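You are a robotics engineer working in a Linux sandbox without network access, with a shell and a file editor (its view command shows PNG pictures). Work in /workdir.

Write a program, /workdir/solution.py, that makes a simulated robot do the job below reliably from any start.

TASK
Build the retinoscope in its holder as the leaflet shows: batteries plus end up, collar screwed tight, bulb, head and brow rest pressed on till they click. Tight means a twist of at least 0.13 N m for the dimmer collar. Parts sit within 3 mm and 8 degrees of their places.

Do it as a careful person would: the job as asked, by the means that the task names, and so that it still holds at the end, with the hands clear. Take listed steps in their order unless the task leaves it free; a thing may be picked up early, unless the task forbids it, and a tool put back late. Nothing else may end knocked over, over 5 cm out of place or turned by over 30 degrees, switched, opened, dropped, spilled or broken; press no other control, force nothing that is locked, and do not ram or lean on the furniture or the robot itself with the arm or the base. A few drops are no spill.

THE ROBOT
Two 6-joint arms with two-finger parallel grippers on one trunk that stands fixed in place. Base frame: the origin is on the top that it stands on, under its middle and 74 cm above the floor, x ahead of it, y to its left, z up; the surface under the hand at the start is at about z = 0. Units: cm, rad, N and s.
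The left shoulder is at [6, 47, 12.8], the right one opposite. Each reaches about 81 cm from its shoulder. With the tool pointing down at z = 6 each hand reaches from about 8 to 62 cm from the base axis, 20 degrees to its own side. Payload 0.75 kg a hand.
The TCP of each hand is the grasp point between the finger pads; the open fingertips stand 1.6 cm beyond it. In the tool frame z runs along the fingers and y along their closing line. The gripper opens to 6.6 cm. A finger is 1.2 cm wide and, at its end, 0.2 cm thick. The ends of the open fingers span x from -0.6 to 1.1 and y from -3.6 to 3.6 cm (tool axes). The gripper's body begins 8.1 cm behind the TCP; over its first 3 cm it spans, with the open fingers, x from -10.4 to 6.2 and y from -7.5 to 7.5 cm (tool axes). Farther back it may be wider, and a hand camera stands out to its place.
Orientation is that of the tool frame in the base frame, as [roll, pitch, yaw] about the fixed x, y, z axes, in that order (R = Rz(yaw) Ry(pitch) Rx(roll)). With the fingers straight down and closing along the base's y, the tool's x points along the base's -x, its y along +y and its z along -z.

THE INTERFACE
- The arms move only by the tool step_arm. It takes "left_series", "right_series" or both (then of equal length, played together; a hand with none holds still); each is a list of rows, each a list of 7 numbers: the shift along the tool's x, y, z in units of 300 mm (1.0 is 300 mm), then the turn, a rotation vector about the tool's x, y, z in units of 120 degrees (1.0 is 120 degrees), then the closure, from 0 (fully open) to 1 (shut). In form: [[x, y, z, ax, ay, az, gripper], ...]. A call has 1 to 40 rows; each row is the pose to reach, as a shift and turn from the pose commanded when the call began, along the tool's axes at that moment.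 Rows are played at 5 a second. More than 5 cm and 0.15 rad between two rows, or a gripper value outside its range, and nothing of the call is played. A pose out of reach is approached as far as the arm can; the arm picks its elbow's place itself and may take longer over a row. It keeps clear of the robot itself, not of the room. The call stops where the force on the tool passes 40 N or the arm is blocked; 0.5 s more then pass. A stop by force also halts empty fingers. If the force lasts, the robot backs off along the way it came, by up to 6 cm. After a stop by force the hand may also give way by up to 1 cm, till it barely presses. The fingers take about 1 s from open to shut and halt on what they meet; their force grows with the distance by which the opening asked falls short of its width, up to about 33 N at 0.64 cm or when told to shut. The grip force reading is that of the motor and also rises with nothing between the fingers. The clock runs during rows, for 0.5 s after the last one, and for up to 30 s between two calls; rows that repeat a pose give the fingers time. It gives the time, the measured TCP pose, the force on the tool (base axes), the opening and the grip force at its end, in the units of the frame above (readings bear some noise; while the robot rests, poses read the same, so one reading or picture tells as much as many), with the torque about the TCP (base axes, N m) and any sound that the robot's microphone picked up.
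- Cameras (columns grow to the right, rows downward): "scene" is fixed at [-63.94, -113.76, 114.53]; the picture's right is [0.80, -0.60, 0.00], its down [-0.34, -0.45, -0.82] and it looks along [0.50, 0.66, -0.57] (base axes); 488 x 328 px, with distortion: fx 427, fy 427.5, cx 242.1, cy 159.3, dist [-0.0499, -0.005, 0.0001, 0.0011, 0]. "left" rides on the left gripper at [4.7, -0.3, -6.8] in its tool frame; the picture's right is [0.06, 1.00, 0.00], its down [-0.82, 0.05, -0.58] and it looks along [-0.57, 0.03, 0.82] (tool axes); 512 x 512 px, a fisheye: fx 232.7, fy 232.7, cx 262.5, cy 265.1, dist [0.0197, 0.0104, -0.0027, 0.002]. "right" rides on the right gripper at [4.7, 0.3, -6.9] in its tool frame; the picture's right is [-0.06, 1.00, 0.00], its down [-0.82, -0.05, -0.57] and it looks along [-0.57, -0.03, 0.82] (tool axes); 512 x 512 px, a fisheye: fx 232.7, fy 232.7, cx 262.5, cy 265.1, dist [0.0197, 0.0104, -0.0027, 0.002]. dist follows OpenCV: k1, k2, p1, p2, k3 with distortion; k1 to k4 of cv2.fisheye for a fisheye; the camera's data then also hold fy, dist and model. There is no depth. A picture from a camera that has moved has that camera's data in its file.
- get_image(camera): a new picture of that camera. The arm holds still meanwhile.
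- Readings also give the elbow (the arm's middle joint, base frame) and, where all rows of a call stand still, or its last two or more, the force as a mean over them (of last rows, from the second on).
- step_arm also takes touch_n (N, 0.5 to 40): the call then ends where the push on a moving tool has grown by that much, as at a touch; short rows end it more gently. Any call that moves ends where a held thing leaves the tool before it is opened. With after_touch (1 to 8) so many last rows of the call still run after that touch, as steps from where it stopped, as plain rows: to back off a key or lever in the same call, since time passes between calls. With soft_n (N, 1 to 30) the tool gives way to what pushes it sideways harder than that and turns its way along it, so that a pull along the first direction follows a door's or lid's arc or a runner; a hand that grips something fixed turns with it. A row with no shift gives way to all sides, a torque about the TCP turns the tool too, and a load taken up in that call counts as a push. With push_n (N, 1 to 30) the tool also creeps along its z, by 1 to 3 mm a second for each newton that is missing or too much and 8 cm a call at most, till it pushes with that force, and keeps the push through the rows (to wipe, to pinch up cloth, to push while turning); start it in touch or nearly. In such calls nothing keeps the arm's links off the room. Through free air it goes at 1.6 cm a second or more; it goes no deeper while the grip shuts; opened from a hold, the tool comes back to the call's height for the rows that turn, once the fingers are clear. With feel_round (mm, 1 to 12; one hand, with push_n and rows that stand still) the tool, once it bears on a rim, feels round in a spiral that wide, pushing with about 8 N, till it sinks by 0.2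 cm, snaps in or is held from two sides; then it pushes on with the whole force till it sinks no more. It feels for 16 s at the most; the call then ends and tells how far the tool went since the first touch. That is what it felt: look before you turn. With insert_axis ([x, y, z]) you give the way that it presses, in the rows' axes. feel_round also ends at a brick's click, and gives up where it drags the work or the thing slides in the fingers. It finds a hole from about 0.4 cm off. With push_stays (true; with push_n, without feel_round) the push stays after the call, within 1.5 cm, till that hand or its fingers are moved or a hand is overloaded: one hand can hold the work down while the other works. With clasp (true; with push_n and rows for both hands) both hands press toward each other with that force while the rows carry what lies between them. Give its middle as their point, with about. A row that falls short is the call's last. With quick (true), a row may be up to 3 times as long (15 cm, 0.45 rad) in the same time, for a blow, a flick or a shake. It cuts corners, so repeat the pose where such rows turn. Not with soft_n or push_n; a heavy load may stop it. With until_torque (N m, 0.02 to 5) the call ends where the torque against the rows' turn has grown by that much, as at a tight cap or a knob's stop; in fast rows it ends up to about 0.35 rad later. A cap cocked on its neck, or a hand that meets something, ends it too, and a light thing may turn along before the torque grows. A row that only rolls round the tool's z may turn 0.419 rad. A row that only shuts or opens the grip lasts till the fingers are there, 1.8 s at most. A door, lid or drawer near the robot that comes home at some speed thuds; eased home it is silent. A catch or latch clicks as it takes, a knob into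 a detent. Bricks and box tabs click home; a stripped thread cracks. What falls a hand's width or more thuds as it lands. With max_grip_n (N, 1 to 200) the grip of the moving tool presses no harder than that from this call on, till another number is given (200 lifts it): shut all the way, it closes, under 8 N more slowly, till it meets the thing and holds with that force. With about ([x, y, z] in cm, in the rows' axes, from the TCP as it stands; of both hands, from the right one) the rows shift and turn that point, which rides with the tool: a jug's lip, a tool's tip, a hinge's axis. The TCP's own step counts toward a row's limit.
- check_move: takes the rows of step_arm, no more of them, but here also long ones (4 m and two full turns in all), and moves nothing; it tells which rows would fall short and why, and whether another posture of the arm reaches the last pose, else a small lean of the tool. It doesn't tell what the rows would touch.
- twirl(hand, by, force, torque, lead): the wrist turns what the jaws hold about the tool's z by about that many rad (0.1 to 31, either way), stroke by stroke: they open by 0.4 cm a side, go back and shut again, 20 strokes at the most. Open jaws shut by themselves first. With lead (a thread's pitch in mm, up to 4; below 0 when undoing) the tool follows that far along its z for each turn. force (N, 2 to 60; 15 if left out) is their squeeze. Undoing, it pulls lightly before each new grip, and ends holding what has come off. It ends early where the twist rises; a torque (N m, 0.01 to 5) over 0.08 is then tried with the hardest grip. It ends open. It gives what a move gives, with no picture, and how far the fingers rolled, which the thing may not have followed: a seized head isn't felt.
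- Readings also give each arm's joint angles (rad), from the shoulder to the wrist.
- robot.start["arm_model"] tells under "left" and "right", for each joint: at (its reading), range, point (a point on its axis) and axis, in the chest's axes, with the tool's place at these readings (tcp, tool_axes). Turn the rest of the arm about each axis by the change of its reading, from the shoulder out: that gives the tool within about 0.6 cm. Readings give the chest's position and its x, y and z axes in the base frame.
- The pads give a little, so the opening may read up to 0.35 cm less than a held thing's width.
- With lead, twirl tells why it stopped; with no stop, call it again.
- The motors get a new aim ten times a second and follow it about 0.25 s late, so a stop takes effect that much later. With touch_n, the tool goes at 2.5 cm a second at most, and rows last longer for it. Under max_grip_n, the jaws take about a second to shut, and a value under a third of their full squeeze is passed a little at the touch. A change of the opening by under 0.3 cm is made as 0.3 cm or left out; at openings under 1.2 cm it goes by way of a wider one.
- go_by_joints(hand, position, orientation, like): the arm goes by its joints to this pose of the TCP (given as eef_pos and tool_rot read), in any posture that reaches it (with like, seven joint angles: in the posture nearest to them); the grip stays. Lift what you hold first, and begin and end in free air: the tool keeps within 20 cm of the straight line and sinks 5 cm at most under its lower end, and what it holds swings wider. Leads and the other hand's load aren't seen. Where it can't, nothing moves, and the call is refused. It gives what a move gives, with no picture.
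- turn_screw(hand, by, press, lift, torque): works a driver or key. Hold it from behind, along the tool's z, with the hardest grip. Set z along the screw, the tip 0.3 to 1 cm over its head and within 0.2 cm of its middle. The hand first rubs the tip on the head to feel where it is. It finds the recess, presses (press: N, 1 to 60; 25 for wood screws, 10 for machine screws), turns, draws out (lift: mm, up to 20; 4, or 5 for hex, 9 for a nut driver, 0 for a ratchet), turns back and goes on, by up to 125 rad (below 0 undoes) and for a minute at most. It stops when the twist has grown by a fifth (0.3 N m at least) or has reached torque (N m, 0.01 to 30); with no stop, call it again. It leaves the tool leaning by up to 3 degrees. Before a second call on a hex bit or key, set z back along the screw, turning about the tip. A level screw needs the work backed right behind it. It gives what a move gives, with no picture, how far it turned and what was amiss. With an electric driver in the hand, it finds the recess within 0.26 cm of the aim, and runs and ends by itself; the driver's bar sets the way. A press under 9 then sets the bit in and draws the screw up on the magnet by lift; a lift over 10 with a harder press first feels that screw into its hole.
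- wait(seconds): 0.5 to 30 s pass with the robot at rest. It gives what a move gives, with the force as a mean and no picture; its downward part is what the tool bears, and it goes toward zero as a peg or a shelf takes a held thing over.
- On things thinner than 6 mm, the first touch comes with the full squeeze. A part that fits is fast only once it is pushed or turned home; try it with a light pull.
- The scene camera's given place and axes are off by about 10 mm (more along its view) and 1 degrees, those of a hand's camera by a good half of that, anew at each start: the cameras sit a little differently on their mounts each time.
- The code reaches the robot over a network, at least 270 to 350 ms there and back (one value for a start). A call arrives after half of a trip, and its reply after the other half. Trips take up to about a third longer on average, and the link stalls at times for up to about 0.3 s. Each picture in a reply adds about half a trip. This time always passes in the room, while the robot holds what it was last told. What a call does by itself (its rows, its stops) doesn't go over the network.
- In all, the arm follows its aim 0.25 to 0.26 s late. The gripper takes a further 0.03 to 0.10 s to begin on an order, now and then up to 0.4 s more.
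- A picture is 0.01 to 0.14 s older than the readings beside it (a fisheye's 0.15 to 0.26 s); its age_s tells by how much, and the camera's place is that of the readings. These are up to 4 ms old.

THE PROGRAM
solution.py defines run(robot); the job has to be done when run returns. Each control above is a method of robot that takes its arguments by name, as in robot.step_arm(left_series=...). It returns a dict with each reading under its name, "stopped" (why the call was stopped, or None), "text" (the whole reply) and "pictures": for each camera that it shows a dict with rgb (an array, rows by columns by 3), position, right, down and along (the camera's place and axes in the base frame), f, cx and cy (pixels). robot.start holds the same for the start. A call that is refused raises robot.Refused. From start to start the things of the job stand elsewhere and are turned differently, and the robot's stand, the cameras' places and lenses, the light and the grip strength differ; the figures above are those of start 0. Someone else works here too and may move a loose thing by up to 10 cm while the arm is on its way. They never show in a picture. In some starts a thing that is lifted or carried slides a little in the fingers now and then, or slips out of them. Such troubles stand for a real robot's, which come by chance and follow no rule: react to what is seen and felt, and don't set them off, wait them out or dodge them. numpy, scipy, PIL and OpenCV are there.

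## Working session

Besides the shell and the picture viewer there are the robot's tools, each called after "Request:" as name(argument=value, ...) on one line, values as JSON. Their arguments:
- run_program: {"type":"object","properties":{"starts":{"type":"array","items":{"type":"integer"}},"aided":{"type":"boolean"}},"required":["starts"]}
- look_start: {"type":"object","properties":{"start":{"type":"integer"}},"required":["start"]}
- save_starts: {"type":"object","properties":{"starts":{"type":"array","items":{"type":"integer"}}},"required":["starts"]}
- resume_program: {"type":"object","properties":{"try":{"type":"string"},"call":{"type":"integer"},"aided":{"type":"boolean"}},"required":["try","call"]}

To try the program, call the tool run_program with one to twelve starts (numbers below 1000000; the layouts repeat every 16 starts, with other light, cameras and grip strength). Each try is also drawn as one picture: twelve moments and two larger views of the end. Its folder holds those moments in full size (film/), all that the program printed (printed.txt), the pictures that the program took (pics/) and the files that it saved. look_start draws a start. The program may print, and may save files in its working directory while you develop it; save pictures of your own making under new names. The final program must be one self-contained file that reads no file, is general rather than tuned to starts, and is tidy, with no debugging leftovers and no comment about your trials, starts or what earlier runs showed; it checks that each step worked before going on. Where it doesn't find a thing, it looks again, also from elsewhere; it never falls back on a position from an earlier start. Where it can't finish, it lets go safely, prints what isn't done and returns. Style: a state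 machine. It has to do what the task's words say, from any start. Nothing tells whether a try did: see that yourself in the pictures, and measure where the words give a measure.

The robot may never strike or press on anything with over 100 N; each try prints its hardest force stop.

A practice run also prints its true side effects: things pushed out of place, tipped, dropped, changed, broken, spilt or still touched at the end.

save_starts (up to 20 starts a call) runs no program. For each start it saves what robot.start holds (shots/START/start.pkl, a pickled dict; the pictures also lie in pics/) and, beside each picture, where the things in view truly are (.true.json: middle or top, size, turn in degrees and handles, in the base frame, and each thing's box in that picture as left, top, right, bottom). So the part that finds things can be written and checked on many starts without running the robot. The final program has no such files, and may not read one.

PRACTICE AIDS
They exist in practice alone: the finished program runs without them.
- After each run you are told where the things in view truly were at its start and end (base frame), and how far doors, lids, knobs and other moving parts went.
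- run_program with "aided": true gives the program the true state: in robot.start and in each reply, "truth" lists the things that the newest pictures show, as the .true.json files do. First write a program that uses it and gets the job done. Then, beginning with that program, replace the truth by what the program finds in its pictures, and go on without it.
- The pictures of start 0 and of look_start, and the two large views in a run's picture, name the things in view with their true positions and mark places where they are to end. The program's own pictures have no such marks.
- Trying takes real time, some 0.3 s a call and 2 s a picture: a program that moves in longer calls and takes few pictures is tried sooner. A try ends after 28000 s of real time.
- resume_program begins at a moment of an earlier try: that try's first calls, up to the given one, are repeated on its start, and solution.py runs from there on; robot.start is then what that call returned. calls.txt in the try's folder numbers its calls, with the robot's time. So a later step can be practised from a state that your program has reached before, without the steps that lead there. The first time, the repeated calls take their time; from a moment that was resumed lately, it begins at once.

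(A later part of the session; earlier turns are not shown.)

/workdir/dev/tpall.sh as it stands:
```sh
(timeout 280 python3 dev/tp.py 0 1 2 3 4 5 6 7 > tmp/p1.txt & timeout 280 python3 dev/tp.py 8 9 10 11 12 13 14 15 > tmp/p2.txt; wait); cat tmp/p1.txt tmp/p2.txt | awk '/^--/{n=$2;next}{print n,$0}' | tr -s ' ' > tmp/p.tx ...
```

```bash
cd /workdir; cat src/f_cell.py; cat exp/lab4.py
```

```text
# ---------------------------------------------------------------- the workplace

PARKS = {'left': pose([26, 30, 24], tool_axes(-45)), 'right': pose([27, -36, 24], tool_axes(30))}
COARSE_FINGER = np.vstack([s.skin(1.2) for s in FINGERS[1]])
RAISE_ARM = np.array([0, -1, 0, 0, 0.6, 0])
SIGHTLINE = unit([-0.27, 0, 1])
OVERVIEWS = {'left': [(22, 8, -50, 15, 28), (18, 4, -115, 20, 30), (24, -4, -80, 25, 32)],
             'right': [(24, -8, 60, 15, 30), (14, -4, 100, 15, 31), (8, -18, 140, 5, 29), (14, -22, 20, 5, 29), (12, -22, -60, -5, 28)]}
CONSPICUOUS = ('sleeve', 'battery', 'head', 'collar', 'handle', 'bulb', 'brow rest')
SEEMS_FARTHER = 0.14    # cm by which blurred edges put a held part too far from the camera
DRIFT = np.diag(np.r_[[0] * 9, [0.0015] * 3, [0.04] * 3, [0] * 7] ** 2)


class Trouble(Exception):
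    """A step did not work."""


def share_of(body, views):
    """The share of the body's edges that these views showed in place."""
    return support([g for view in views for g in view.edges if g.body is body])[1]


def overlap(a, b):
    return min(a.distance(b.centre[None])[0], b.distance(a.centre[None])[0]) < 0.3


class Cell:
    """The two hands, the things that are known to be around, and moves that keep clear of them."""

    def __init__(self, robot):
        self.robot = robot
        self.hands = [Hand(robot, 'left'), Hand(robot, 'right')]
        self.fixtures = [Body('mast', pose()), Body('backdrop', pose())]
        self.fixtures += [Body('pedestal', pose(hand.shoulder * [1, 1, 0])) for hand in self.hands]
        self.board = self.holder = None
        self.loose, self.stack = [], []
        self.unseen = 12.0      # the height up to which there may be things that are not known
        self.rng = np.random.default_rng(0)

    @property
    def marks(self):
        return [b for b in (self.board, self.holder) if b]

    @property
    def scene(self):
        return self.fixtures + self.marks + self.loose + self.stack

    def without(self, part):
        return [b for b in self.scene if b is not part]

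    def other(self, hand):
        return self.hands[hand is self.hands[0]]

    def rooms(self, hand, path, alone=False):
        """Along a path, how far the hand, its load and its arm stay from each kind of hindrance."""
        tools = np.array([hand.true(hand.chain(q)[2], q) for q in path])
        points = [finger_points([hand.width], COARSE_FINGER)[0], BULK_SKIN]
        points += [carry(hand.hold, hand.load.corners[::3])] if hand.load else []
        arms, others = np.array([arm_points(hand, q) for q in path]), self.without(hand.load)
        far = self.other(hand)
        far = np.vstack([arm_points(far, far.q), carry(far.T, np.vstack([BULK_CORNERS, np.zeros(3)]))])
        near = np.concatenate([arms, spread(tools, np.vstack([BULK_CORNERS, np.zeros(3)]))], 1)
        apart = np.linalg.norm(near[:, :, None] - far, axis=-1).min((1, 2)) - 6 + 99 * alone
        points = spread(tools, np.vstack(points))
        return tools, np.array([room_for(points, others), room_for(arms[:, 3:], others, 7) - 3.5, apart,
                                3 * (own_room(tools, arms) - 3.3), points[..., 2].min(1) - self.unseen])

    def route(self, hand, q):
        """A path of joint angles to q that keeps clear of things: a lift at both ends, bent further where it has to be."""
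        low, high = np.maximum(hand.limits[:, 0] + 0.1, [-9, -9, 0.5, -9, 0.3, -9]), hand.limits[:, 1] - 0.1

        def trial(vias):
            stops = [hand.q, *np.clip(np.reshape(vias, (-1, 6)), low, high), q]
            path = [p for a, b in zip(stops, stops[1:]) for p in hand.sweep(a, b)]
            tools, rooms = self.rooms(hand, [hand.q] + path)
            ends = [rooms[:, [k]] - 0.3 + 0.25 * np.linalg.norm(tools[:, :3, 3] - tools[k, :3, 3], axis=1) for k in (0, -1)]
            lack = np.maximum(np.minimum(np.minimum(*ends), 2.5) - rooms, 0)
            safe = (rooms[:4] > np.minimum(rooms[:4, [0, -1]].min(1, keepdims=True) - 0.3, 1.0)).all()
            return (lack * (1 + lack)).sum() + 3 * (not safe), safe, path

        tries = []
        for lifts in sorted(itertools.product((0, 0.12, 0.3, 0.55), repeat=2), key=sum):
            vias = [end + lift * RAISE_ARM for end, lift in zip((hand.q, q), lifts)]
            lack, safe, path = trial([via for via, lift in zip(vias, lifts) if lift])
            if not lack:
                return path
            tries.append((lack, safe, path, np.array([vias[0], np.mean(vias, axis=0), vias[1]])))
        best = min(tries, key=lambda t: t[0])
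        for _ in range(250):
            change = self.rng.normal(0, [0.2, 0.15, 0.2, 0.3, 0.25, 0.5], (3, 6)) * self.rng.choice([0.25, 0.6, 1.5])
            vias = best[3] + change * (self.rng.random((3, 1)) < 0.5) * (self.rng.random(6) < 0.6)
            best = min(best, (*trial(vias), vias), key=lambda t: t[0])
            if best[0] < 0.3:
                break
        if not best[1]:
            raise Trouble(f'no free way for the {hand.name} hand')
        return best[2]

    def travel(self, hand, T):
        far = self.other(hand)
        if gap(far.T, PARKS[far.name])[0] > 3 and gap(T, PARKS[hand.name])[0] > 3:
            self.travel(far, PARKS[far.name])
        hand.shunned.append(T)
        if hand.follow(self.route(hand, hand.joints(T)))['stopped'] or gap(hand.T, T)[0] > 1.5:
            raise Trouble(f'the {hand.name} hand did not get to its place')
        hand.shunned.pop()

    def shoot(self, hand):
        view = hand.view(hand.picture())
        far = self.other(hand)
        view.blockers += [Body('palm', far.T, PALM + [LENS_BLOCK])] + [Body('palm', f.T, f.solids) for f in fingers_at(far.T, far.width)]
        return view

    def look(self, hand, bodies=(), beliefs=()):
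        """Take a picture, and correct the arm's errors, its load's place and the beliefs about the bodies by it."""
        view, load, beliefs = self.shoot(hand), hand.load, list(beliefs)
        if load:
            load.T = shifted(load.T, SEEMS_FARTHER * unit(load.centre - view.centre))
            beliefs.append(self.find_load(view))
        loads = [load] * bool(load)
        arm = Belief(hand.doubt + DRIFT).link([view] + view.blockers[:2] + loads, hand.T[:3, 3], view.basis)
        slid = loose([self.board], (0.04, 0.04, 1e-3), (0.01, 0.01, 0.2))
        view.edges = fit([view], loads + list(bodies) + self.marks, self.scene, [arm, slid] + beliefs)
        hand.flaws, hand.doubt = hand.flaws + arm.moved, arm.doubt
        if load:
            hand.hold = inv(hand.true(hand.reading, hand.q)) @ shifted(load.T, SEEMS_FARTHER * unit(view.centre - load.centre))
        hand.update()
        return view

    def find_load(self, view):
        """Put the held part where the view shows it, should it have slid or turned between the pads."""
        hand, scene = view.hand, self.scene
        part, R, pads = hand.load, hand.T[:3, :3], carry(hand.T, [0.33, 0, 0.8])
        before, between = part.T, carry(hand.T, block((0, 0.33, 0.66), (0,), (-0.5, 0.3, 0.9, 1.4)))
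        swings = 2 if part.kind == 'handle' else 1

        def pinched(shift, tilt):
            spread = np.diag(np.r_[shift, 0.03, shift, np.radians([0.4, tilt, 0.5])] ** 2)
            return Belief(spread).link([part], pads, np.kron(np.eye(2), R))

        def settled(T):
            """How likely the pose next to T is: the farther the part would have slid, the more it has to show."""
            part.T = T
            found, share = support(fit([view], [part], scene, [pinched(0.15, 3)]))
            slide = np.linalg.norm(carry(part.T @ inv(before), pads) - pads) + gap(before, part.T)[1] / 20 / swings
            return np.log1p(found * share) - 0.6 * slide, share, part.T

        odds, share, _ = settled(before)
        tries = []
        if share < 0.42:
            along, down = part.axis * np.sign(-part.axis[2]), unit(R[2, 1] * R[:, 1] - EZ)
            slides = [d * way for way in (along, down) for d in (0.3, 0.6, 0.9, 1.3, 1.7)] + [0 * EZ, -0.35 * along, -0.7 * along]
            for slide, pivot in itertools.product(slides, 8 * np.arange(-2 * swings, 2 * swings + 1)):
                part.T = turned(shifted(before, slide), about(R[:, 1], pivot), pads)
                if part.distance(between).min() < 0:
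                    tries.append((promise(view, part, scene, 5), part.T))
        tries = [settled(T) for _, T in sorted(tries, key=lambda t: -t[0])[:4]]
        part.T = max([(odds + 0.2, share, before)] + tries, key=lambda t: t[0])[2]
        return pinched(0.12, 2.5)

    def gaze(self, hand, point, heading, lean, distance):
        """The tool's pose from which the camera sees the point, clear of the fingers."""
        R = tool_axes(heading, lean)
        return pose(point - R @ (distance * SIGHTLINE + hand.mount[:3, 3]), R)

    def free(self, hand, T, room=2.2):
        return np.isfinite(hand.strain(T)) and self.rooms(hand, [hand.joints(T)], alone=True)[1].min() > room

    def survey(self, stray):
        """Look over the table with each empty hand, from places that stray so far from the usual ones."""
        self.unseen, views = 12.0, []
        for hand in [hand for hand in self.hands if not hand.load]:
            for overview in OVERVIEWS[hand.name]:
                x, y, heading, lean, distance = overview + self.rng.normal(size=5) * stray * [5, 6, 20, 6, 0]
                places = (self.gaze(hand, np.array([x, y, 0]), heading, lean, distance + more) for more in range(0, 16, 3))
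                T = next((T for T in places if self.free(hand, T)), None)
                if T is not None:
                    self.travel(hand, T)
                    hand.grip(OPEN)
                    views.append(self.shoot(hand))
            if hand.mount is hand.nominal:
                hand.grip(3.0)
                hand.mount = find_mount([view for view in views if view.hand is hand] + [self.shoot(hand)], hand.nominal)
                hand.grip(OPEN)
        if not (self.holder and self.find_marks(views, afresh=False) or self.find_marks(views, afresh=True)):
            raise Trouble('the board and the holder are not both seen')
        self.fixtures[1], self.unseen = find_leaflet(views), 6.0
        return views

    def find_marks(self, views, afresh):
        """Fit the board, the holder and the arms' errors to the views; tells whether both things show."""
        arms = [Belief(hand.doubt + DRIFT) for hand in self.hands]
        for view in views:
            view.T, view.blockers[:2] = view.tool @ view.hand.mount, fingers_at(view.tool, view.width)
            arms[self.hands.index(view.hand)].link([view] + view.blockers[:2], view.tool[:3, 3], view.basis)

        def level(mark):
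            return loose([mark], (1.5, 1.5, 1e-3), (0.01, 0.01, 8))

        def together(reaches):
            return support(fit(views, marks, self.fixtures + marks, arms + [level(b) for b in marks], reaches))[0]

        if afresh:
            evidence = [Evidence(view, self.fixtures) for view in views]
            marks = [Body(kind, next(Search(kind, evidence, []).rough()), SHAPES[kind][:count])
                     for kind, count in (('board', 1), ('holder', 2))]
            together((32, 24, 16, 10, 6, 4))
            boards = [Body('board', marks[0].T @ pose(R=about(EZ, yaw))) for yaw in range(0, 360, 90)]
            marks[0] = max(boards, key=lambda b: np.prod(support(fit(views, [b], self.fixtures + [b], [level(b)], (5, 3)))))
            holders = []
            for yaw in (0, 90):
                marks[1] = Body('holder', marks[1].T @ pose(R=about(EZ, yaw)))
                holders.append((together((16, 10, 6, 4, 3)), marks[1]))
            marks[1] = max(holders, key=lambda h: h[0])[1]
        else:
            marks = [Body(mark.kind, mark.T) for mark in self.marks]
        together((16, 10, 6, 4))
        shakes = [loose([view] + view.blockers[:2], 0.04, 0.1, view.tool[:3, 3]) for view in views]
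        groups = fit(views, marks, self.fixtures + marks, arms + shakes + [level(b) for b in marks], (5, 3, 2))
        self.shares = [support([g for g in groups if g.body is mark])[1] for mark in marks]
        if min(self.shares) < (0.2 if afresh else 0.3):
            return False
        if afresh and label_side(marks[1], views) < 0:
            marks[1].T = marks[1].T @ pose(R=about(EZ, 180))
        for hand, arm in zip(self.hands, arms):
            hand.flaws, hand.doubt = hand.flaws + arm.moved, arm.doubt
            hand.update()
        for part in self.stack:
            part.T = marks[1].T @ inv(self.holder.T) @ part.T
        self.board, self.holder = marks
        return True

    def find_parts(self, views, kinds):
        """Find these loose parts; a doubtful one waits till the plain ones no longer confuse the search."""
        self.loose, kinds = [], list(kinds)
        evidence = [Evidence(view, self.scene) for view in views]
        for least in (0.33, 0.22, 0.12):
            for kind in sorted(kinds, key=CONSPICUOUS.index):
                part = Search(kind, evidence, self.scene).best()
                rivals = [b for b in self.loose if overlap(b, part)]
                if part.share < least or not part.shows(0.05) or any(b.merit > part.merit for b in rivals):
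                    continue
                kinds.remove(kind)
                self.loose = [b for b in self.loose if b not in rivals] + [part]
                kinds += [b.kind for b in rivals]
                if rivals:
                    evidence = [Evidence(view, self.scene) for view in views]
                for e in evidence:
                    e.add(part)

    def viewpoints(self, part):
        """A hand and two of its poses that show the part well from different sides."""
        options, points, others = [], carry(part.T, part.corners[::5]), self.without(part)
        for hand in self.hands:
            places = []
            for heading in range(0, 360, 24):
                for lean in (25, 10, -5):
                    for distance in (17, 21, 26):
                        T = self.gaze(hand, part.centre, heading, lean, distance + 0.3 * part.radius)
                        if self.free(hand, T):
                            way = points + np.linspace(0.05, 0.6, 12)[:, None, None] * (carry(T, hand.mount[:3, 3]) - points)
                            hidden = (room_for(np.swapaxes(way, 0, 1), others, 0.5) < 0).mean()
                            sideways = max(0.62 - abs(frontal(part, carry(T, hand.mount[:3, 3]))), 0) * (part.kind == 'head')
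                            places.append((hand.strain(T) + 4 * hidden + (25 - lean) / 30 + (distance - 17) / 8, heading, sideways, T))
                            break
            parked = gap(hand.T, PARKS[hand.name])[0] < 3
            for pair in itertools.combinations(places, 2):
                costs, headings, sideways, poses = zip(*pair)
                apart = min(abs(wrap(headings[0] - headings[1])), 130)
                options.append((sum(costs) + 0.3 * parked + 4 * (1 - apart / 130) ** 2 + 15 * min(sideways), hand, poses))
        if not options:
            raise Trouble(f'the {part.kind} cannot be looked at')
        _, hand, places = min(options, key=lambda option: option[0])
        return hand, sorted(places, key=lambda T: abs(hand.joints(T) - hand.q).max())

    def look_round(self, part):
        """Two close views of the part's place."""
        hand, places = self.viewpoints(part)
        views = []
        for T in places:
            self.travel(hand, T)
            hand.grip(OPEN)
            views.append(self.look(hand))
        return views

    def inspect(self, part):
        """Find the part anew from close by; it may have been moved."""
        views, others = self.look_round(part), self.without(part)
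        found = Search(part.kind, [Evidence(view, others) for view in views], others).best(part.T)
        if found.share < 0.19 or not found.shows(0.1 if found.share < 0.3 else 0.02):
            return None
        before, part.T, part.share, part.fill = part.T, found.T, found.share, found.fill
        if part.kind in TWO_FACED:
            T = Drawing(part, views, others).find_tab() if part.kind == 'brow rest' else part.T
            part.T = T if T[:3, 0] @ before[:3, 0] > 0 else T @ END_FOR_END
            distance, twist = gap(part.T, before)
            part.lead *= distance < 1.5 and twist < 30
            self.weigh_facing(part, views, 0.5)
        return views

    def weigh_facing(self, part, views, weight):
        """Add what the views tell about the side of the head's lens or the brow rest's round end, and believe the sum."""
        others = self.without(part)
        lead = Drawing(part, views, others).lead() if part.kind == 'brow rest' else sum(lens_lead(part, v, others) for v in views)
        self.last_lead = lead
        lead = part.lead + weight * lead
        part.T, part.lead = part.T @ END_FOR_END if lead < 0 else part.T, min(abs(lead), 0.4)

    def refit(self, part, view):
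        """Correct a resting part's pose by one more view; tells the share of its edges that show."""
        tries, before = [], part.T
        for reaches in ((3, 2), (8, 4, 2)):
            part.T = before
            groups = fit([view], [part], self.scene, [loose([part], (0.25, 0.25, 0.02), (0.5, 0.5, 4))], reaches)
            tries.append((support(groups)[1], part.T))
        share, part.T = max(tries, key=lambda t: t[0])
        return share

    def missing(self, views, parts):
        """Those of the parts that the views should show well and do not."""
        gone = []
        for part in parts:
            twin = Body(part.kind, part.T)
            groups = fit(views, [twin], self.without(part) + [twin], [loose([twin], 0.25, 3)], (6, 3))
            found, share = support(groups)
            part.seen = (found, share)
            if share < 0.12 and sum(g.weights.sum() for g in groups) > 30:
                gone.append(part)
        return gone

import pickle, time, traceback
np.set_printoptions(linewidth=200, suppress=True, precision=2)
NAMES={'handle':'pe handle','battery':'battery','sleeve':'sleeve','collar':'collar','bulb':'bulb','head':'head','brow rest':'brow'}
def V(a,n=2): return '['+' '.join('%.*f'%(n,x) for x in a)+']'
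def said(r):
    t=r['text'].split('truth')[0]
    t=' | '.join(l for l in t.split('\n') if l and not l.startswith(('left_','right_','chest','clock','left joints','right joints','stops so')))
    return t.replace('; the commanded pose is now the measured one','').replace(' tool went since the first touch',' went').replace('stopped in row','stop').replace('it sank and bears again, or is held from two sides','sank')
class Spy:
    def __init__(s,robot): s.r=robot; s.start=robot.start; s.Refused=robot.Refused; s.truth={}; s.pics=[]; s.tell(robot.start); s.clock=0; s.last=None; s.prev=None; s.n=0
    def tell(s,r):
        T=r.get('truth') or []
        for n in {o['name'] for o in T}: s.truth[n]=[o for o in T if o['name']==n]
    def __getattr__(s,n):
        def f(**k):
            try: r=getattr(s.r,n)(**k)
            except s.Refused as e:
                print('REFUSED',e,[np.array(v[:2]).round(3) for a,v in k.items() if a.endswith('series')],s.prev,''.join(traceback.format_stack()[-6:-1])); raise
            s.tell(r); s.clock=r.get('clock',s.clock); s.n+=1
            if n=='get_image': s.last=r.get('truth')
            else:
                s.prev={a:b for a,b in r.items() if a.startswith(('left_','right_'))}
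                if said(r): print('      ~%.0f'%s.clock,{a:b for a,b in k.items() if not a.endswith('series') and a!='insert_axis'} or '',said(r)[:200])
            return r
        return f
    def versus(s,b):
        O=[o for o in s.last or [] if NAMES.get(b.kind,b.kind) in o['name']]; me='%s %s y%d t%.0f'%(b.kind,V(b.centre,1),heading_of(b.T[:3,0]),angle(b.axis,EZ))
        if not O: return me
        o=min(O,key=lambda o:np.linalg.norm(b.centre-o['centre'])); return me+' /y%d t%d err %s'%(o['yaw'],o['tilt'],V(b.centre-o['centre']-s.gauge))
    gauge=0
def legtext(l):
    P=l.part.T@l.grasp; Q=l.goal@l.grasp; f=lambda T:'%d/%d'%(heading_of(cross(T[:3,1],EZ)),np.degrees(np.arctan2(-T[2,0],-T[2,2])))
    return '%s %s->%s w%.1f c%.1f %s'%(l.hand.name[0],f(P),f(Q),l.width,l.cost,'final' if l.final else 'stage t%d %s'%(angle(l.goal[:3,2],EZ),V(l.goal[:2,3],0)))+' tight'*(l.play<1)
class Lab(Job):
    tag=''
    def shoot(s,h):
        v=super().shoot(h)
        v.rec=dict(v.picture,tag=s.tag,hand=h.name,tool=h.reading.copy(),q=h.q.copy(),width=h.width,truth=s.robot.last,force=h.force,mount=h.mount,T=v.T.copy(),scene=[(b.kind,b.T.copy()) for b in s.scene],clock=s.robot.clock,flaws=h.flaws.copy(),load=s.scene.index(h.load) if h.load in s.scene else None)
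        v.rec['before']=(v.rec['T'],v.rec['scene']); s.robot.pics.append(v.rec); s.views=getattr(s,'views',[])[-1:]+[v]
        return v
    def keep(s,views):
        for v in views: v.rec['T']=v.T.copy(); v.rec['mount']=v.hand.mount; v.rec['scene']=[(b.kind,b.T.copy()) for b in s.scene]; v.rec['target']=s.scene.index(s.part) if s.part in s.scene else None
    def look(s,h,bodies=(),*a,**k):
        shown=[h.load]*bool(h.load)+list(bodies); before=[b.T.copy() for b in shown]; t0=h.T
        v=super().look(h,bodies,*a,**k); s.keep([v])
        print('  #%d %s arm %.2f/%.1f marks'%(len(s.robot.pics)-1,h.name[0],*gap(t0,h.T)),V([share_of(b,[v]) for b in s.marks]),'w%.2f'%h.width)
        for b,T in list(zip(shown,before))[:2]: print('     mv %.2f/%.1f'%(np.linalg.norm(b.centre-carry(T,b.middle)),gap(T,b.T)[1]),'sup %d %.2f'%support([g for g in v.edges if g.body is b]),s.robot.versus(b))
        return v
    def look_at_stack(s,*a,**k):
        v=super().look_at_stack(*a,**k); print('     height %.2f rise %.2f'%(s.height(),s.part.T[2,3]-s.height())); return v
    def find_marks(s,W,afresh):
        r=super().find_marks(W,afresh); s.keep(W); print('  marks afresh',afresh,r,V(s.shares))
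        if not r: return r
        o=s.robot.truth.get('handle holder')
        if o: s.robot.gauge=s.holder.centre-o[0]['centre']
        print('  marks',*[V(b.centre,1)+' y%d'%heading_of(b.T[:3,0]) for b in s.marks],'gauge',s.robot.gauge); return r
    def find_parts(s,W,kinds):
        super().find_parts(W,kinds); s.keep(W); print('  parts',*['%s %s t%d %.2f |'%(b.kind,V(b.centre,1),angle(b.axis,EZ),b.share) for b in s.loose])
    def inspect(s,part):
        r=super().inspect(part); s.keep(s.views); print('  found %.2f %.2f'%(part.share,part.fill) if r else '  not found',s.robot.versus(part)); return r
    def refit(s,part,v):
        T=part.T; r=super().refit(part,v); s.keep([v]); print('     refit %.2f/%.1f'%gap(T,part.T),'%.2f'%r,s.robot.versus(part)); return r
    def route(s,h,q):
        t=time.time(); p=super().route(h,q); t=time.time()-t
        if t>2.5: print('  route %.0fs n%d'%(t,len(p)),V(s.rooms(h,p)[1].min(1),1))
        return p
    def missing(s,W,parts):
        r=super().missing(W,parts); low=[b for b in parts if b.seen[1]<0.2 and b.seen[0]>0.5 or b in r]
        if low: print('  weak',*['%s %d %.2f%s'%(b.kind,*b.seen,' GONE'*(b in r)) for b in low])
        return r
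    def choose_leg(s):
        l=super().choose_leg(); print('  leg',legtext(l)); return l
    def find_mounted(s,part,W):
        r=super().find_mounted(part,W); s.keep(W); print('  mounted %.2f z%.2f aside %.2f'%(r,s.height(),np.linalg.norm(part.T[:2,3]-s.holder.T[:2,3])),s.robot.versus(part)); return r
    def weigh_facing(s,part,W,w):
        T=part.T; super().weigh_facing(part,W,w); print('  facing %+.2f sum %.2f%s'%(s.last_lead,part.lead,' FLIPPED'*(T is not part.T)),s.robot.versus(part))
    def battery_shows(s,W):
        r=super().battery_shows(W); print('  battery light',V(s.light,0),r); return r
    def sticks_out(s,b,W):
        r=super().sticks_out(b,W); print('  sticks out %.2f'%s.fills.max()); return r
    def setback(s,why,state):
        print('!! SETBACK',end=' '); return super().setback(why,state)
def state(name):
    def f(s):
        s.tag=name+' '+s.kind; print('== %s t%.0f call %d'%(s.tag,s.robot.clock,s.robot.n)); return getattr(Job,name)(s)
    setattr(Lab,name,f)
for n in 'search locate pick carry set_down insert withdraw check screw straighten press recover'.split(): state(n)
def traced(name,text):
    base=getattr(Hand,name)
    def f(h,*a,**k):
        r=base(h,*a,**k); t=text(h,*a,**k)
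        if t: print('    ',name,t)
        return r
    setattr(Hand,name,f)
base_approach,base_glide=Hand.approach,Hand.glide
def off(h,T,p): return '%s %.1f'%(V(carry(h.T,p)-carry(T,p)),gap(h.T,T)[1])
traced('approach',lambda h,T,back,point,*a:off(h,T,point))
traced('glide',lambda h,T,step=0.25,**k:'' if 'rest' in k else off(h,T,np.zeros(3))+' F'+V(h.force,0))
traced('wiggle',lambda h,T,point,deg:V((carry(h.T,point)-carry(T,point)*[1,1,0]))+' F%.0f w%.2f'%(h.force[2],h.width))
traced('bear',lambda h,T,point,force,**k:V(carry(h.T,point))+' F'+V(h.force,0)+' M'+V(h.torque)+' w%.2f'%h.width)
traced('roll',lambda h,by,step,**k:'%.2f %s q%.2f M%.2f w%.2f'%(by,V(h.T[:3,3]),h.q[5],h.torque[2],h.width) if by>0 else '')
def run(robot):
    s=Lab(Spy(robot))
    try: s.work(); s.leave(); print('END t%.0f'%s.robot.clock)
    except Exception as e: print('CRASH',traceback.format_exc()[-1500:])
    finally:
        [pickle.dump(s.robot.pics[k:k+40],open('pics%02d.pkl'%(k//40),'wb')) for k in range(0,len(s.robot.pics),40)]; print(' '*3000)
```

```bash
cd /workdir; export OMP_NUM_THREADS=1 OPENBLAS_NUM_THREADS=1; time bash dev/tpall.sh; cat tmp/p.txt | cut -c1-150 | grep -ciE "none|no way"; grep -iE "none|no way" tmp/p.txt | head; wc -l tmp/p.txt; head -12 tmp/p.txt; cat src/*.py exp/lab4.py > solution.py; rm -rf tmp/src_031; cp -r src tmp/src_031
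```

```text
0
25 tmp/p.txt
 0 head t91 4s l -77/ 7-> 179/ 7 w3.0 c0.5 THEN t91 l 0/-46-> -80/ 45 w3.0 c2.2
 0 brow rest t89 3s r 103/ 0-> -90/ 0 w4.4 c0.9 THEN t89 l 89/-44-> -80/ 45 w4.4 c3.3
 1 battery t89 8s r 87/ 0-> 0/ 0 w2.6 c0.6 THEN t89 r 179/-39-> 45/ 49 w2.6 c2.2
 1 bulb t89 3s r -5/ 0-> 119/ 0 w1.2 c0.7 THEN t89 r -60/-24-> 45/ 64 w1.2 c4.4
 1 head t89 8s r 155/ 5-> 59/ 7 w3.0 c0.4 THEN t91 l -120/-41-> -59/ 50 w3.0 c2.4
 2 head t91 5s r 17/ 3-> 179/ 3 w3.0 c0.4 THEN t91 l 179/-41-> -14/ 50 w3.0 c2.0
 2 brow rest t89 3s r 89/ 0-> 0/ 0 w4.4 c0.9 THEN t89 l 179/-39-> -14/ 50 w4.4 c2.9
 3 bulb t89 4s r 138/ 0-> 119/ 0 w1.2 c0.9 THEN t89 r -60/-24-> 35/ 64 w1.2 c4.4
 4 brow rest t89 3s r 156/ 0-> 59/ 0 w4.4 c0.9 THEN t89 l 59/-29->-134/ 60 w4.4 c3.1
 6 bulb t89 4s r -43/ 19-> -58/-69 w1.2 c6.3
 7 brow rest t89 2s r 17/ 25-> 90/ 25 w4.4 c1.5 THEN t89 l -90/-44-> -66/ 45 w4.4 c2.9
 8 battery t89 8s r 89/ 0-> -60/ 0 w2.6 c0.4 THEN t89 r 119/-29-> 116/ 59 w2.6 c2.5
real	1m54.617s
user	3m24.347s
sys	0m0.744s
```

Request:
run_program(starts=[54,49,59,35,36,45,47,48,53,50,57,60], aided=true)

```text
start 54: the program ran to its end; ended at 1371 s after 577 calls; force stops 0; side effects: none; picture: runs/031_start54/film.png
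truly, at the start (base frame, cm): handle holder middle [21.4, 11.2, 1.7], turned -103.0 degrees; retinoscope handle middle [30.1, -6.8, 1.6], turned 84.0 degrees; battery middle [11.3, -14.2, 3.3], turned -177.0 degrees; battery middle [14.2, -20.7, 3.3], turned -50.0 degrees; focusing sleeve middle [14.2, -8.7, 2.3], turned -90.0 degrees; dimmer collar middle [20.2, -14.7, 2.3], turned -90.0 degrees; retinoscope bulb middle [5.3, -11.9, 1.4], turned 48.0 degrees; retinoscope head middle [20.2, -20.7, 4.2], turned -90.0 degrees; brow rest middle [8.2, -20.2, 1.8], turned -90.0 degrees; retinoscope leaflet middle [52.3, 6.7, 13.3], turned -105.0 degrees; retinoscope board middle [14.2, -14.7, 1.4], turned -90.0 degrees
truly, at the end (base frame, cm): handle holder middle [21.4, 11.2, 1.7], turned -103.0 degrees; retinoscope handle middle [21.4, 11.2, 6.6], turned 15.0 degrees; focusing sleeve middle [21.3, 11.2, 14.0], turned 171.0 degrees; dimmer collar middle [21.4, 11.2, 12.6], turned -28.0 degrees; retinoscope head middle [21.4, 11.2, 17.6], turned -103.0 degrees; brow rest middle [21.4, 11.2, 21.3], turned -104.0 degrees; orange t-shirt middle [30.2, 48.7, 2.8], its own corners (two of the hem, then the upper outer ends) [[23.9, 50.5, 0.2], [26.8, 41.8, 0.2], [29.8, 39.1, 0.1], [25.8, 56.9, 0.1]], the middle of its top edge [40.2, 46.6, 0.2], 20% lying open; retinoscope board middle [14.2, -14.6, 1.4], turned -90.0 degrees; retinoscope leaflet middle [52.3, 6.7, 13.3], turned -105.0 degrees

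start 49: the program ran to its end; ended at 1598 s after 681 calls; force stops 0; side effects: none; picture: runs/031_start49/film.png
truly, at the start (base frame, cm): handle holder middle [16.7, 8.8, 1.7], turned 31.0 degrees; retinoscope handle middle [6.1, -19.0, 6.2], turned -113.0 degrees; battery middle [21.1, -23.6, 3.3], turned 159.0 degrees; battery middle [8.4, -27.4, 1.3], turned 178.0 degrees; focusing sleeve middle [17.7, -16.5, 2.3], turned -172.0 degrees; dimmer collar middle [5.2, -24.7, 1.9], turned 97.0 degrees; retinoscope bulb middle [10.7, -12.6, 1.4], turned -96.0 degrees; retinoscope head middle [5.5, -12.9, 2.0], turned 66.0 degrees; brow rest middle [12.7, -19.4, 1.5], turned -133.0 degrees; orange t-shirt middle [30.2, 48.7, 2.8], its own corners (two of the hem, then the upper outer ends) [[23.9, 50.5, 0.2], [26.7, 41.8, 0.2], [29.8, 39.1, 0.1], [25.8, 56.9, 0.1]], the middle of its top edge [40.1, 46.6, 0.2], 20% lying open; retinoscope board middle [14.6, -14.6, 1.4], turned -89.0 degrees
truly, at the end (base frame, cm): handle holder middle [16.7, 8.8, 1.7], turned 31.0 degrees; retinoscope handle middle [16.7, 8.8, 6.6], turned -150.0 degrees; focusing sleeve middle [16.6, 8.8, 14.0], turned 63.0 degrees; dimmer collar middle [16.7, 8.8, 12.6], turned -40.0 degrees; retinoscope head middle [16.7, 8.8, 17.6], turned 31.0 degrees; brow rest middle [16.7, 8.8, 21.3], turned 31.0 degrees; orange t-shirt middle [30.2, 48.7, 2.8], its own corners (two of the hem, then the upper outer ends) [[23.9, 50.5, 0.2], [26.7, 41.8, 0.2], [29.8, 39.1, 0.1], [25.8, 56.9, 0.1]], the middle of its top edge [40.1, 46.6, 0.2], 20% lying open; retinoscope board middle [14.6, -14.6, 1.4], turned -89.0 degrees

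start 59: the program ran to its end; ended at 1484 s after 643 calls; force stops 0; side effects: none; picture: runs/031_start59/film.png
truly, at the start (base frame, cm): handle holder middle [21.7, 9.3, 1.7], turned -60.0 degrees; retinoscope handle middle [21.4, -7.9, 6.2], turned -92.0 degrees; battery middle [19.8, -13.1, 3.3], turned -98.0 degrees; battery middle [1.7, -20.2, 1.3], turned 89.0 degrees; focusing sleeve middle [15.4, -7.8, 2.3], turned -92.0 degrees; dimmer collar middle [8.8, -12.6, 2.3], turned 66.0 degrees; retinoscope bulb middle [14.6, -15.9, 1.4], turned 81.0 degrees; retinoscope head middle [21.1, -19.9, 4.2], turned -92.0 degrees; brow rest middle [12.7, -23.6, 1.4], turned 31.0 degrees; retinoscope leaflet middle [52.8, -2.5, 13.3], turned -81.0 degrees; retinoscope board middle [15.3, -13.8, 1.4], turned -92.0 degrees
truly, at the end (base frame, cm): handle holder middle [21.7, 9.3, 1.7], turned -60.0 degrees; retinoscope handle middle [21.8, 9.3, 6.6], turned -60.0 degrees; focusing sleeve middle [21.8, 9.2, 14.0], turned -44.0 degrees; dimmer collar middle [21.8, 9.3, 12.6], turned -162.0 degrees; retinoscope head middle [21.8, 9.3, 17.6], turned -60.0 degrees; brow rest middle [21.8, 9.3, 21.3], turned -60.0 degrees; orange t-shirt middle [30.2, 48.7, 2.8], its own corners (two of the hem, then the upper outer ends) [[23.9, 50.5, 0.2], [26.8, 41.8, 0.2], [29.8, 39.1, 0.1], [25.8, 56.9, 0.1]], the middle of its top edge [40.2, 46.6, 0.2], 20% lying open; retinoscope board middle [15.3, -13.7, 1.4], turned -91.0 degrees; retinoscope leaflet middle [52.8, -2.5, 13.3], turned -81.0 degrees

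start 35: the program ran to its end; ended at 1233 s after 526 calls; force stops 0; side effects: none; picture: runs/031_start35/film.png
truly, at the start (base frame, cm): handle holder middle [15.2, 1.3, 1.7], turned -160.0 degrees; retinoscope handle middle [18.5, -13.0, 6.2], turned -90.0 degrees; battery middle [5.6, -19.3, 3.3], turned 145.0 degrees; battery middle [12.6, -25.1, 3.3], turned -50.0 degrees; focusing sleeve middle [12.5, -19.1, 2.3], turned 90.0 degrees; dimmer collar middle [18.5, -19.0, 2.3], turned -90.0 degrees; retinoscope bulb middle [10.6, -15.7, 1.4], turned -134.0 degrees; retinoscope head middle [18.6, -25.0, 4.2], turned -90.0 degrees; brow rest middle [6.6, -24.6, 1.8], turned -90.0 degrees; retinoscope leaflet middle [54.1, -5.3, 13.3], turned -86.0 degrees; retinoscope board middle [12.5, -19.1, 1.4], turned -90.0 degrees
truly, at the end (base frame, cm): handle holder middle [15.2, 1.3, 1.7], turned -160.0 degrees; retinoscope handle middle [15.2, 1.3, 6.6], turned 19.0 degrees; focusing sleeve middle [15.2, 1.4, 14.0], turned -1.0 degrees; dimmer collar middle [15.2, 1.3, 12.6], turned -173.0 degrees; retinoscope head middle [15.2, 1.3, 17.6], turned -159.0 degrees; brow rest middle [15.2, 1.3, 21.3], turned -159.0 degrees; orange t-shirt middle [30.2, 43.7, 2.8], its own corners (two of the hem, then the upper outer ends) [[23.9, 45.5, 0.2], [26.7, 36.8, 0.2], [29.8, 34.1, 0.1], [25.8, 51.9, 0.1]], the middle of its top edge [40.1, 41.6, 0.2], 20% lying open; retinoscope board middle [12.5, -19.0, 1.4], turned -90.0 degrees; retinoscope leaflet middle [54.1, -5.3, 13.3], turned -86.0 degrees

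start 36: the program ran to its end; ended at 1459 s after 604 calls; force stops 0; side effects: none; picture: runs/031_start36/film.png
truly, at the start (base frame, cm): handle holder middle [17.6, 6.6, 1.7], turned -44.0 degrees; retinoscope handle middle [20.2, -8.7, 6.2], turned -90.0 degrees; battery middle [0.5, -22.2, 1.3], turned -89.0 degrees; battery middle [14.8, -23.6, 3.3], turned 79.0 degrees; focusing sleeve middle [14.2, -8.7, 2.3], turned -90.0 degrees; dimmer collar middle [20.2, -14.7, 2.3], turned -90.0 degrees; retinoscope head middle [13.5, -15.8, 4.3], turned -180.0 degrees; brow rest middle [5.3, -15.0, 1.5], turned -114.0 degrees; orange t-shirt middle [30.2, 48.7, 2.8], its own corners (two of the hem, then the upper outer ends) [[23.9, 50.5, 0.2], [26.7, 41.8, 0.2], [29.8, 39.1, 0.1], [25.8, 56.9, 0.1]], the middle of its top edge [40.1, 46.6, 0.2], 20% lying open
truly, at the end (base frame, cm): handle holder middle [17.6, 6.6, 1.7], turned -44.0 degrees; retinoscope handle middle [17.7, 6.7, 6.6], turned 75.0 degrees; focusing sleeve middle [17.7, 6.7, 14.0], turned -84.0 degrees; dimmer collar middle [17.7, 6.7, 12.6], turned 135.0 degrees; retinoscope head middle [17.7, 6.7, 17.6], turned -46.0 degrees; brow rest middle [17.7, 6.7, 21.3], turned -44.0 degrees; orange t-shirt middle [30.2, 48.7, 2.8], its own corners (two of the hem, then the upper outer ends) [[23.9, 50.5, 0.2], [26.7, 41.8, 0.2], [29.8, 39.1, 0.1], [25.8, 56.9, 0.1]], the middle of its top edge [40.1, 46.6, 0.2], 20% lying open; retinoscope board middle [14.2, -14.7, 1.4], turned -90.0 degrees; retinoscope leaflet middle [50.0, 4.9, 13.3], turned -69.0 degrees

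start 45: the program ran to its end; ended at 1332 s after 558 calls; force stops 0; side effects: none; picture: runs/031_start45/film.png
truly, at the start (base frame, cm): handle holder middle [19.2, 5.6, 1.7], turned 48.0 degrees; retinoscope handle middle [20.2, -8.7, 6.2], turned -90.0 degrees; battery middle [14.2, -14.7, 3.3], turned -90.0 degrees; battery middle [9.3, -11.3, 3.3], turned 27.0 degrees; focusing sleeve middle [14.2, -8.7, 2.3], turned -90.0 degrees; dimmer collar middle [20.2, -14.7, 2.3], turned -90.0 degrees; retinoscope bulb middle [10.5, -24.0, 1.4], turned 82.0 degrees; retinoscope head middle [3.1, -23.3, 1.2], turned 13.0 degrees; brow rest middle [8.2, -16.9, 1.5], turned 176.0 degrees; orange t-shirt middle [30.2, 48.7, 2.8], its own corners (two of the hem, then the upper outer ends) [[23.9, 50.5, 0.2], [26.7, 41.8, 0.2], [29.8, 39.1, 0.1], [25.8, 56.9, 0.1]], the middle of its top edge [40.1, 46.6, 0.2], 20% lying open
truly, at the end (base frame, cm): handle holder middle [19.2, 5.6, 1.7], turned 48.0 degrees; retinoscope handle middle [19.2, 5.6, 6.6], turned -74.0 degrees; focusing sleeve middle [19.2, 5.6, 14.0], turned -38.0 degrees; dimmer collar middle [19.2, 5.6, 12.6], turned -84.0 degrees; retinoscope head middle [19.2, 5.6, 17.6], turned 49.0 degrees; brow rest middle [19.2, 5.6, 21.3], turned 47.0 degrees; orange t-shirt middle [30.2, 48.7, 2.8], its own corners (two of the hem, then the upper outer ends) [[23.9, 50.5, 0.2], [26.7, 41.8, 0.2], [29.8, 39.1, 0.1], [25.8, 56.9, 0.1]], the middle of its top edge [40.1, 46.6, 0.2], 20% lying open; retinoscope board middle [14.2, -14.7, 1.4], turned -90.0 degrees; retinoscope leaflet middle [48.3, 0.4, 13.3], turned -76.0 degrees

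start 47: the program ran to its end; ended at 1583 s after 658 calls; force stops 0; side effects: none; picture: runs/031_start47/film.png
truly, at the start (base frame, cm): handle holder middle [18.7, 10.5, 1.7], turned 132.0 degrees; retinoscope handle middle [20.5, -8.5, 6.2], turned -93.0 degrees; battery middle [14.2, -14.2, 3.3], turned -93.0 degrees; battery middle [5.3, -12.9, 3.3], turned -146.0 degrees; focusing sleeve middle [20.5, -22.8, 2.3], turned 98.0 degrees; dimmer collar middle [20.1, -16.6, 2.3], turned -93.0 degrees; retinoscope bulb middle [16.2, -23.9, 1.4], turned -13.0 degrees; retinoscope head middle [10.9, -19.9, 2.0], turned 164.0 degrees; brow rest middle [4.9, -21.5, 1.5], turned 16.0 degrees; orange t-shirt middle [30.2, 48.7, 2.8], its own corners (two of the hem, then the upper outer ends) [[23.9, 50.5, 0.2], [26.7, 41.8, 0.2], [29.8, 39.1, 0.1], [25.8, 56.9, 0.1]], the middle of its top edge [40.1, 46.6, 0.2], 20% lying open; retinoscope board middle [14.2, -14.2, 1.4], turned -93.0 degrees
truly, at the end (base frame, cm): handle holder middle [18.7, 10.5, 1.7], turned 132.0 degrees; retinoscope handle middle [18.8, 10.5, 6.6], turned 131.0 degrees; focusing sleeve middle [18.8, 10.5, 14.0], turned -120.0 degrees; dimmer collar middle [18.8, 10.5, 12.6], turned -42.0 degrees; retinoscope head middle [18.8, 10.5, 17.6], turned 132.0 degrees; brow rest middle [18.8, 10.5, 21.3], turned 132.0 degrees; orange t-shirt middle [30.2, 48.7, 2.8], its own corners (two of the hem, then the upper outer ends) [[23.9, 50.5, 0.2], [26.7, 41.8, 0.2], [29.8, 39.1, 0.1], [25.8, 56.9, 0.1]], the middle of its top edge [40.1, 46.6, 0.2], 20% lying open; retinoscope board middle [14.2, -14.3, 1.4], turned -93.0 degrees

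start 48: the program ran to its end; ended at 1457 s after 617 calls; force stops 0; side effects: none; picture: runs/031_start48/film.png
truly, at the start (base frame, cm): handle holder middle [18.4, 5.3, 1.7], turned 9.0 degrees; retinoscope handle middle [23.5, -0.1, 2.7], turned -25.0 degrees; battery middle [14.2, -14.7, 3.3], turned -90.0 degrees; battery middle [19.8, -15.7, 3.3], turned -172.0 degrees; focusing sleeve middle [1.9, -12.9, 1.3], turned 97.0 degrees; dimmer collar middle [19.7, -23.9, 2.3], turned -102.0 degrees; retinoscope bulb middle [18.4, -19.3, 1.4], turned 88.0 degrees; retinoscope head middle [9.6, -13.0, 2.0], turned -168.0 degrees; brow rest middle [7.1, -18.2, 1.5], turned 14.0 degrees; orange t-shirt middle [30.2, 48.7, 2.8], its own corners (two of the hem, then the upper outer ends) [[23.9, 50.5, 0.2], [26.7, 41.8, 0.2], [29.8, 39.1, 0.1], [25.8, 56.9, 0.1]], the middle of its top edge [40.1, 46.6, 0.2], 20% lying open; retinoscope leaflet middle [51.5, -7.3, 13.3], turned -85.0 degrees; retinoscope board middle [14.2, -14.7, 1.4], turned -90.0 degrees
truly, at the end (base frame, cm): handle holder middle [18.4, 5.3, 1.7], turned 9.0 degrees; retinoscope handle middle [18.4, 5.3, 6.6], turned -172.0 degrees; focusing sleeve middle [18.4, 5.3, 14.0], turned 30.0 degrees; dimmer collar middle [18.4, 5.3, 12.6], turned -171.0 degrees; retinoscope head middle [18.4, 5.3, 17.6], turned 9.0 degrees; brow rest middle [18.4, 5.3, 21.3], turned 9.0 degrees; orange t-shirt middle [30.2, 48.7, 2.8], its own corners (two of the hem, then the upper outer ends) [[23.9, 50.5, 0.2], [26.7, 41.8, 0.2], [29.8, 39.1, 0.1], [25.8, 56.9, 0.1]], the middle of its top edge [40.1, 46.6, 0.2], 20% lying open; retinoscope board middle [14.2, -14.7, 1.4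], turned -90.0 degrees; retinoscope leaflet middle [51.5, -7.3, 13.3], turned -85.0 degrees

start 53: the program ran to its end; ended at 1397 s after 582 calls; force stops 0; side effects: none; picture: runs/031_start53/film.png
truly, at the start (base frame, cm): handle holder middle [19.0, 6.8, 1.7], turned 119.0 degrees; retinoscope handle middle [20.2, -8.7, 6.2], turned -90.0 degrees; battery middle [14.2, -14.7, 3.3], turned -90.0 degrees; battery middle [7.5, -13.9, 3.3], turned 73.0 degrees; focusing sleeve middle [14.2, -8.7, 2.3], turned -90.0 degrees; dimmer collar middle [20.2, -14.7, 2.3], turned -90.0 degrees; retinoscope bulb middle [9.4, -9.8, 1.4], turned 105.0 degrees; retinoscope head middle [3.8, -21.9, 1.8], turned -48.0 degrees; brow rest middle [14.5, -21.3, 1.7], turned 13.0 degrees; orange t-shirt middle [30.2, 48.7, 2.8], its own corners (two of the hem, then the upper outer ends) [[23.9, 50.5, 0.2], [26.7, 41.8, 0.2], [29.8, 39.1, 0.1], [25.8, 56.9, 0.1]], the middle of its top edge [40.1, 46.6, 0.2], 20% lying open; retinoscope board middle [14.2, -14.7, 1.4], turned -90.0 degrees; retinoscope leaflet middle [52.2, -3.5, 13.3], turned -108.0 degrees
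truly, at the end (base frame, cm): handle holder middle [19.0, 6.8, 1.7], turned 119.0 degrees; retinoscope handle middle [19.1, 6.8, 6.6], turned -64.0 degrees; focusing sleeve middle [19.1, 6.7, 14.0], turned 32.0 degrees; dimmer collar middle [19.1, 6.8, 12.6], turned -135.0 degrees; retinoscope head middle [19.1, 6.8, 17.6], turned 122.0 degrees; brow rest middle [19.1, 6.8, 21.3], turned 122.0 degrees; orange t-shirt middle [30.2, 48.7, 2.8], its own corners (two of the hem, then the upper outer ends) [[23.9, 50.5, 0.2], [26.7, 41.8, 0.2], [29.8, 39.1, 0.1], [25.8, 56.9, 0.1]], the middle of its top edge [40.1, 46.6, 0.2], 20% lying open; retinoscope board middle [14.2, -14.7, 1.4], turned -90.0 degrees; retinoscope leaflet middle [52.2, -3.5, 13.3], turned -108.0 degrees

start 50: the program ran to its end; ended at 1472 s after 592 calls; force stops 0; side effects: none; picture: runs/031_start50/film.png
truly, at the start (base frame, cm): handle holder middle [20.8, 8.4, 1.7], turned 75.0 degrees; retinoscope handle middle [19.8, -10.2, 6.2], turned -93.0 degrees; battery middle [7.7, -15.1, 3.3], turned 25.0 degrees; battery middle [13.3, -21.9, 3.3], turned -53.0 degrees; focusing sleeve middle [14.0, -12.2, 2.3], turned 133.0 degrees; dimmer collar middle [19.5, -16.2, 2.3], turned -93.0 degrees; retinoscope bulb middle [7.8, -9.6, 2.5], turned -93.0 degrees; retinoscope head middle [19.6, -24.4, 2.0], turned 108.0 degrees; brow rest middle [6.7, -23.5, 1.5], turned -1.0 degrees; orange t-shirt middle [30.2, 48.7, 2.8], its own corners (two of the hem, then the upper outer ends) [[23.9, 50.5, 0.2], [26.7, 41.8, 0.2], [29.8, 39.1, 0.1], [25.8, 56.9, 0.1]], the middle of its top edge [40.1, 46.6, 0.2], 20% lying open; retinoscope board middle [13.5, -15.9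, 1.4], turned -93.0 degrees
truly, at the end (base frame, cm): handle holder middle [20.8, 8.4, 1.7], turned 75.0 degrees; retinoscope handle middle [20.8, 8.4, 6.6], turned -105.0 degrees; focusing sleeve middle [20.8, 8.4, 14.0], turned -142.0 degrees; dimmer collar middle [20.8, 8.4, 12.6], turned -22.0 degrees; retinoscope head middle [20.8, 8.4, 17.6], turned 76.0 degrees; brow rest middle [20.8, 8.4, 21.3], turned 76.0 degrees; orange t-shirt middle [30.2, 48.7, 2.8], its own corners (two of the hem, then the upper outer ends) [[23.9, 50.5, 0.2], [26.7, 41.8, 0.2], [29.8, 39.1, 0.1], [25.8, 56.9, 0.1]], the middle of its top edge [40.1, 46.6, 0.2], 20% lying open; retinoscope board middle [13.5, -15.9, 1.4], turned -93.0 degrees; retinoscope leaflet middle [55.3, 1.8, 13.3], turned -90.0 degrees

start 57: the program ran to its end; ended at 1790 s after 726 calls; force stops 0; side effects: none; picture: runs/031_start57/film.png
truly, at the start (base frame, cm): handle holder middle [20.1, 12.7, 1.7], turned 51.0 degrees; retinoscope handle middle [20.2, -8.7, 6.2], turned -90.0 degrees; battery middle [14.2, -14.7, 3.3], turned -90.0 degrees; battery middle [7.1, -13.2, 3.3], turned -113.0 degrees; focusing sleeve middle [14.2, -8.7, 2.3], turned -90.0 degrees; dimmer collar middle [3.8, -20.8, 2.0], turned -176.0 degrees; retinoscope bulb middle [8.2, -8.7, 2.5], turned -90.0 degrees; retinoscope head middle [10.6, -19.8, 2.0], turned -177.0 degrees; brow rest middle [20.1, -25.8, 0.9], turned -1.0 degrees; retinoscope board middle [14.2, -14.7, 1.4], turned -90.0 degrees; retinoscope leaflet middle [55.4, -6.3, 13.3], turned -75.0 degrees
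truly, at the end (base frame, cm): handle holder middle [20.1, 12.7, 1.7], turned 50.0 degrees; retinoscope handle middle [20.2, 12.7, 6.6], turned 111.0 degrees; focusing sleeve middle [20.1, 12.7, 14.0], turned -33.0 degrees; dimmer collar middle [20.2, 12.7, 12.6], turned 65.0 degrees; retinoscope head middle [20.2, 12.7, 17.6], turned 50.0 degrees; brow rest middle [20.2, 12.7, 21.3], turned 50.0 degrees; orange t-shirt middle [30.2, 48.7, 2.8], its own corners (two of the hem, then the upper outer ends) [[23.9, 50.5, 0.2], [26.8, 41.8, 0.2], [29.8, 39.1, 0.1], [25.8, 56.9, 0.1]], the middle of its top edge [40.2, 46.6, 0.2], 20% lying open; retinoscope board middle [14.1, -14.5, 1.4], turned -90.0 degrees; retinoscope leaflet middle [55.4, -6.3, 13.3], turned -75.0 degrees

start 60: the program ran to its end; ended at 1450 s after 601 calls; force stops 0; side effects: none; picture: runs/031_start60/film.png
truly, at the start (base frame, cm): handle holder middle [15.7, -2.5, 1.7], turned 42.0 degrees; retinoscope handle middle [7.5, -23.2, 6.2], turned 37.0 degrees; battery middle [12.9, -23.6, 3.3], turned -86.0 degrees; battery middle [10.3, -30.3, 3.3], turned -167.0 degrees; focusing sleeve middle [12.5, -17.6, 2.3], turned -86.0 degrees; dimmer collar middle [18.9, -23.1, 2.3], turned -86.0 degrees; retinoscope bulb middle [16.2, -19.0, 1.5], turned -141.0 degrees; retinoscope head middle [19.3, -29.1, 4.2], turned -86.0 degrees; brow rest middle [5.5, -31.2, 1.5], turned -90.0 degrees; orange t-shirt middle [30.2, 38.7, 2.8], its own corners (two of the hem, then the upper outer ends) [[23.9, 40.5, 0.2], [26.8, 31.8, 0.2], [29.8, 29.1, 0.1], [25.8, 46.9, 0.1]], the middle of its top edge [40.2, 36.6, 0.2], 20% lying open; retinoscope board middle [12.9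, -23.6, 1.4], turned -86.0 degrees; retinoscope leaflet middle [56.7, -11.5, 13.3], turned -83.0 degrees
truly, at the end (base frame, cm): handle holder middle [15.7, -2.5, 1.7], turned 42.0 degrees; retinoscope handle middle [15.7, -2.5, 6.6], turned 100.0 degrees; focusing sleeve middle [15.7, -2.5, 14.0], turned -46.0 degrees; dimmer collar middle [15.7, -2.5, 12.6], turned 20.0 degrees; retinoscope head middle [15.7, -2.5, 17.6], turned 43.0 degrees; brow rest middle [15.7, -2.5, 21.3], turned 40.0 degrees; orange t-shirt middle [30.2, 38.7, 2.8], its own corners (two of the hem, then the upper outer ends) [[23.9, 40.5, 0.2], [26.8, 31.8, 0.2], [29.8, 29.1, 0.1], [25.8, 46.9, 0.1]], the middle of its top edge [40.2, 36.6, 0.2], 20% lying open; retinoscope board middle [13.0, -23.1, 1.4], turned -87.0 degrees; retinoscope leaflet middle [56.7, -11.5, 13.3], turned -83.0 degrees
```

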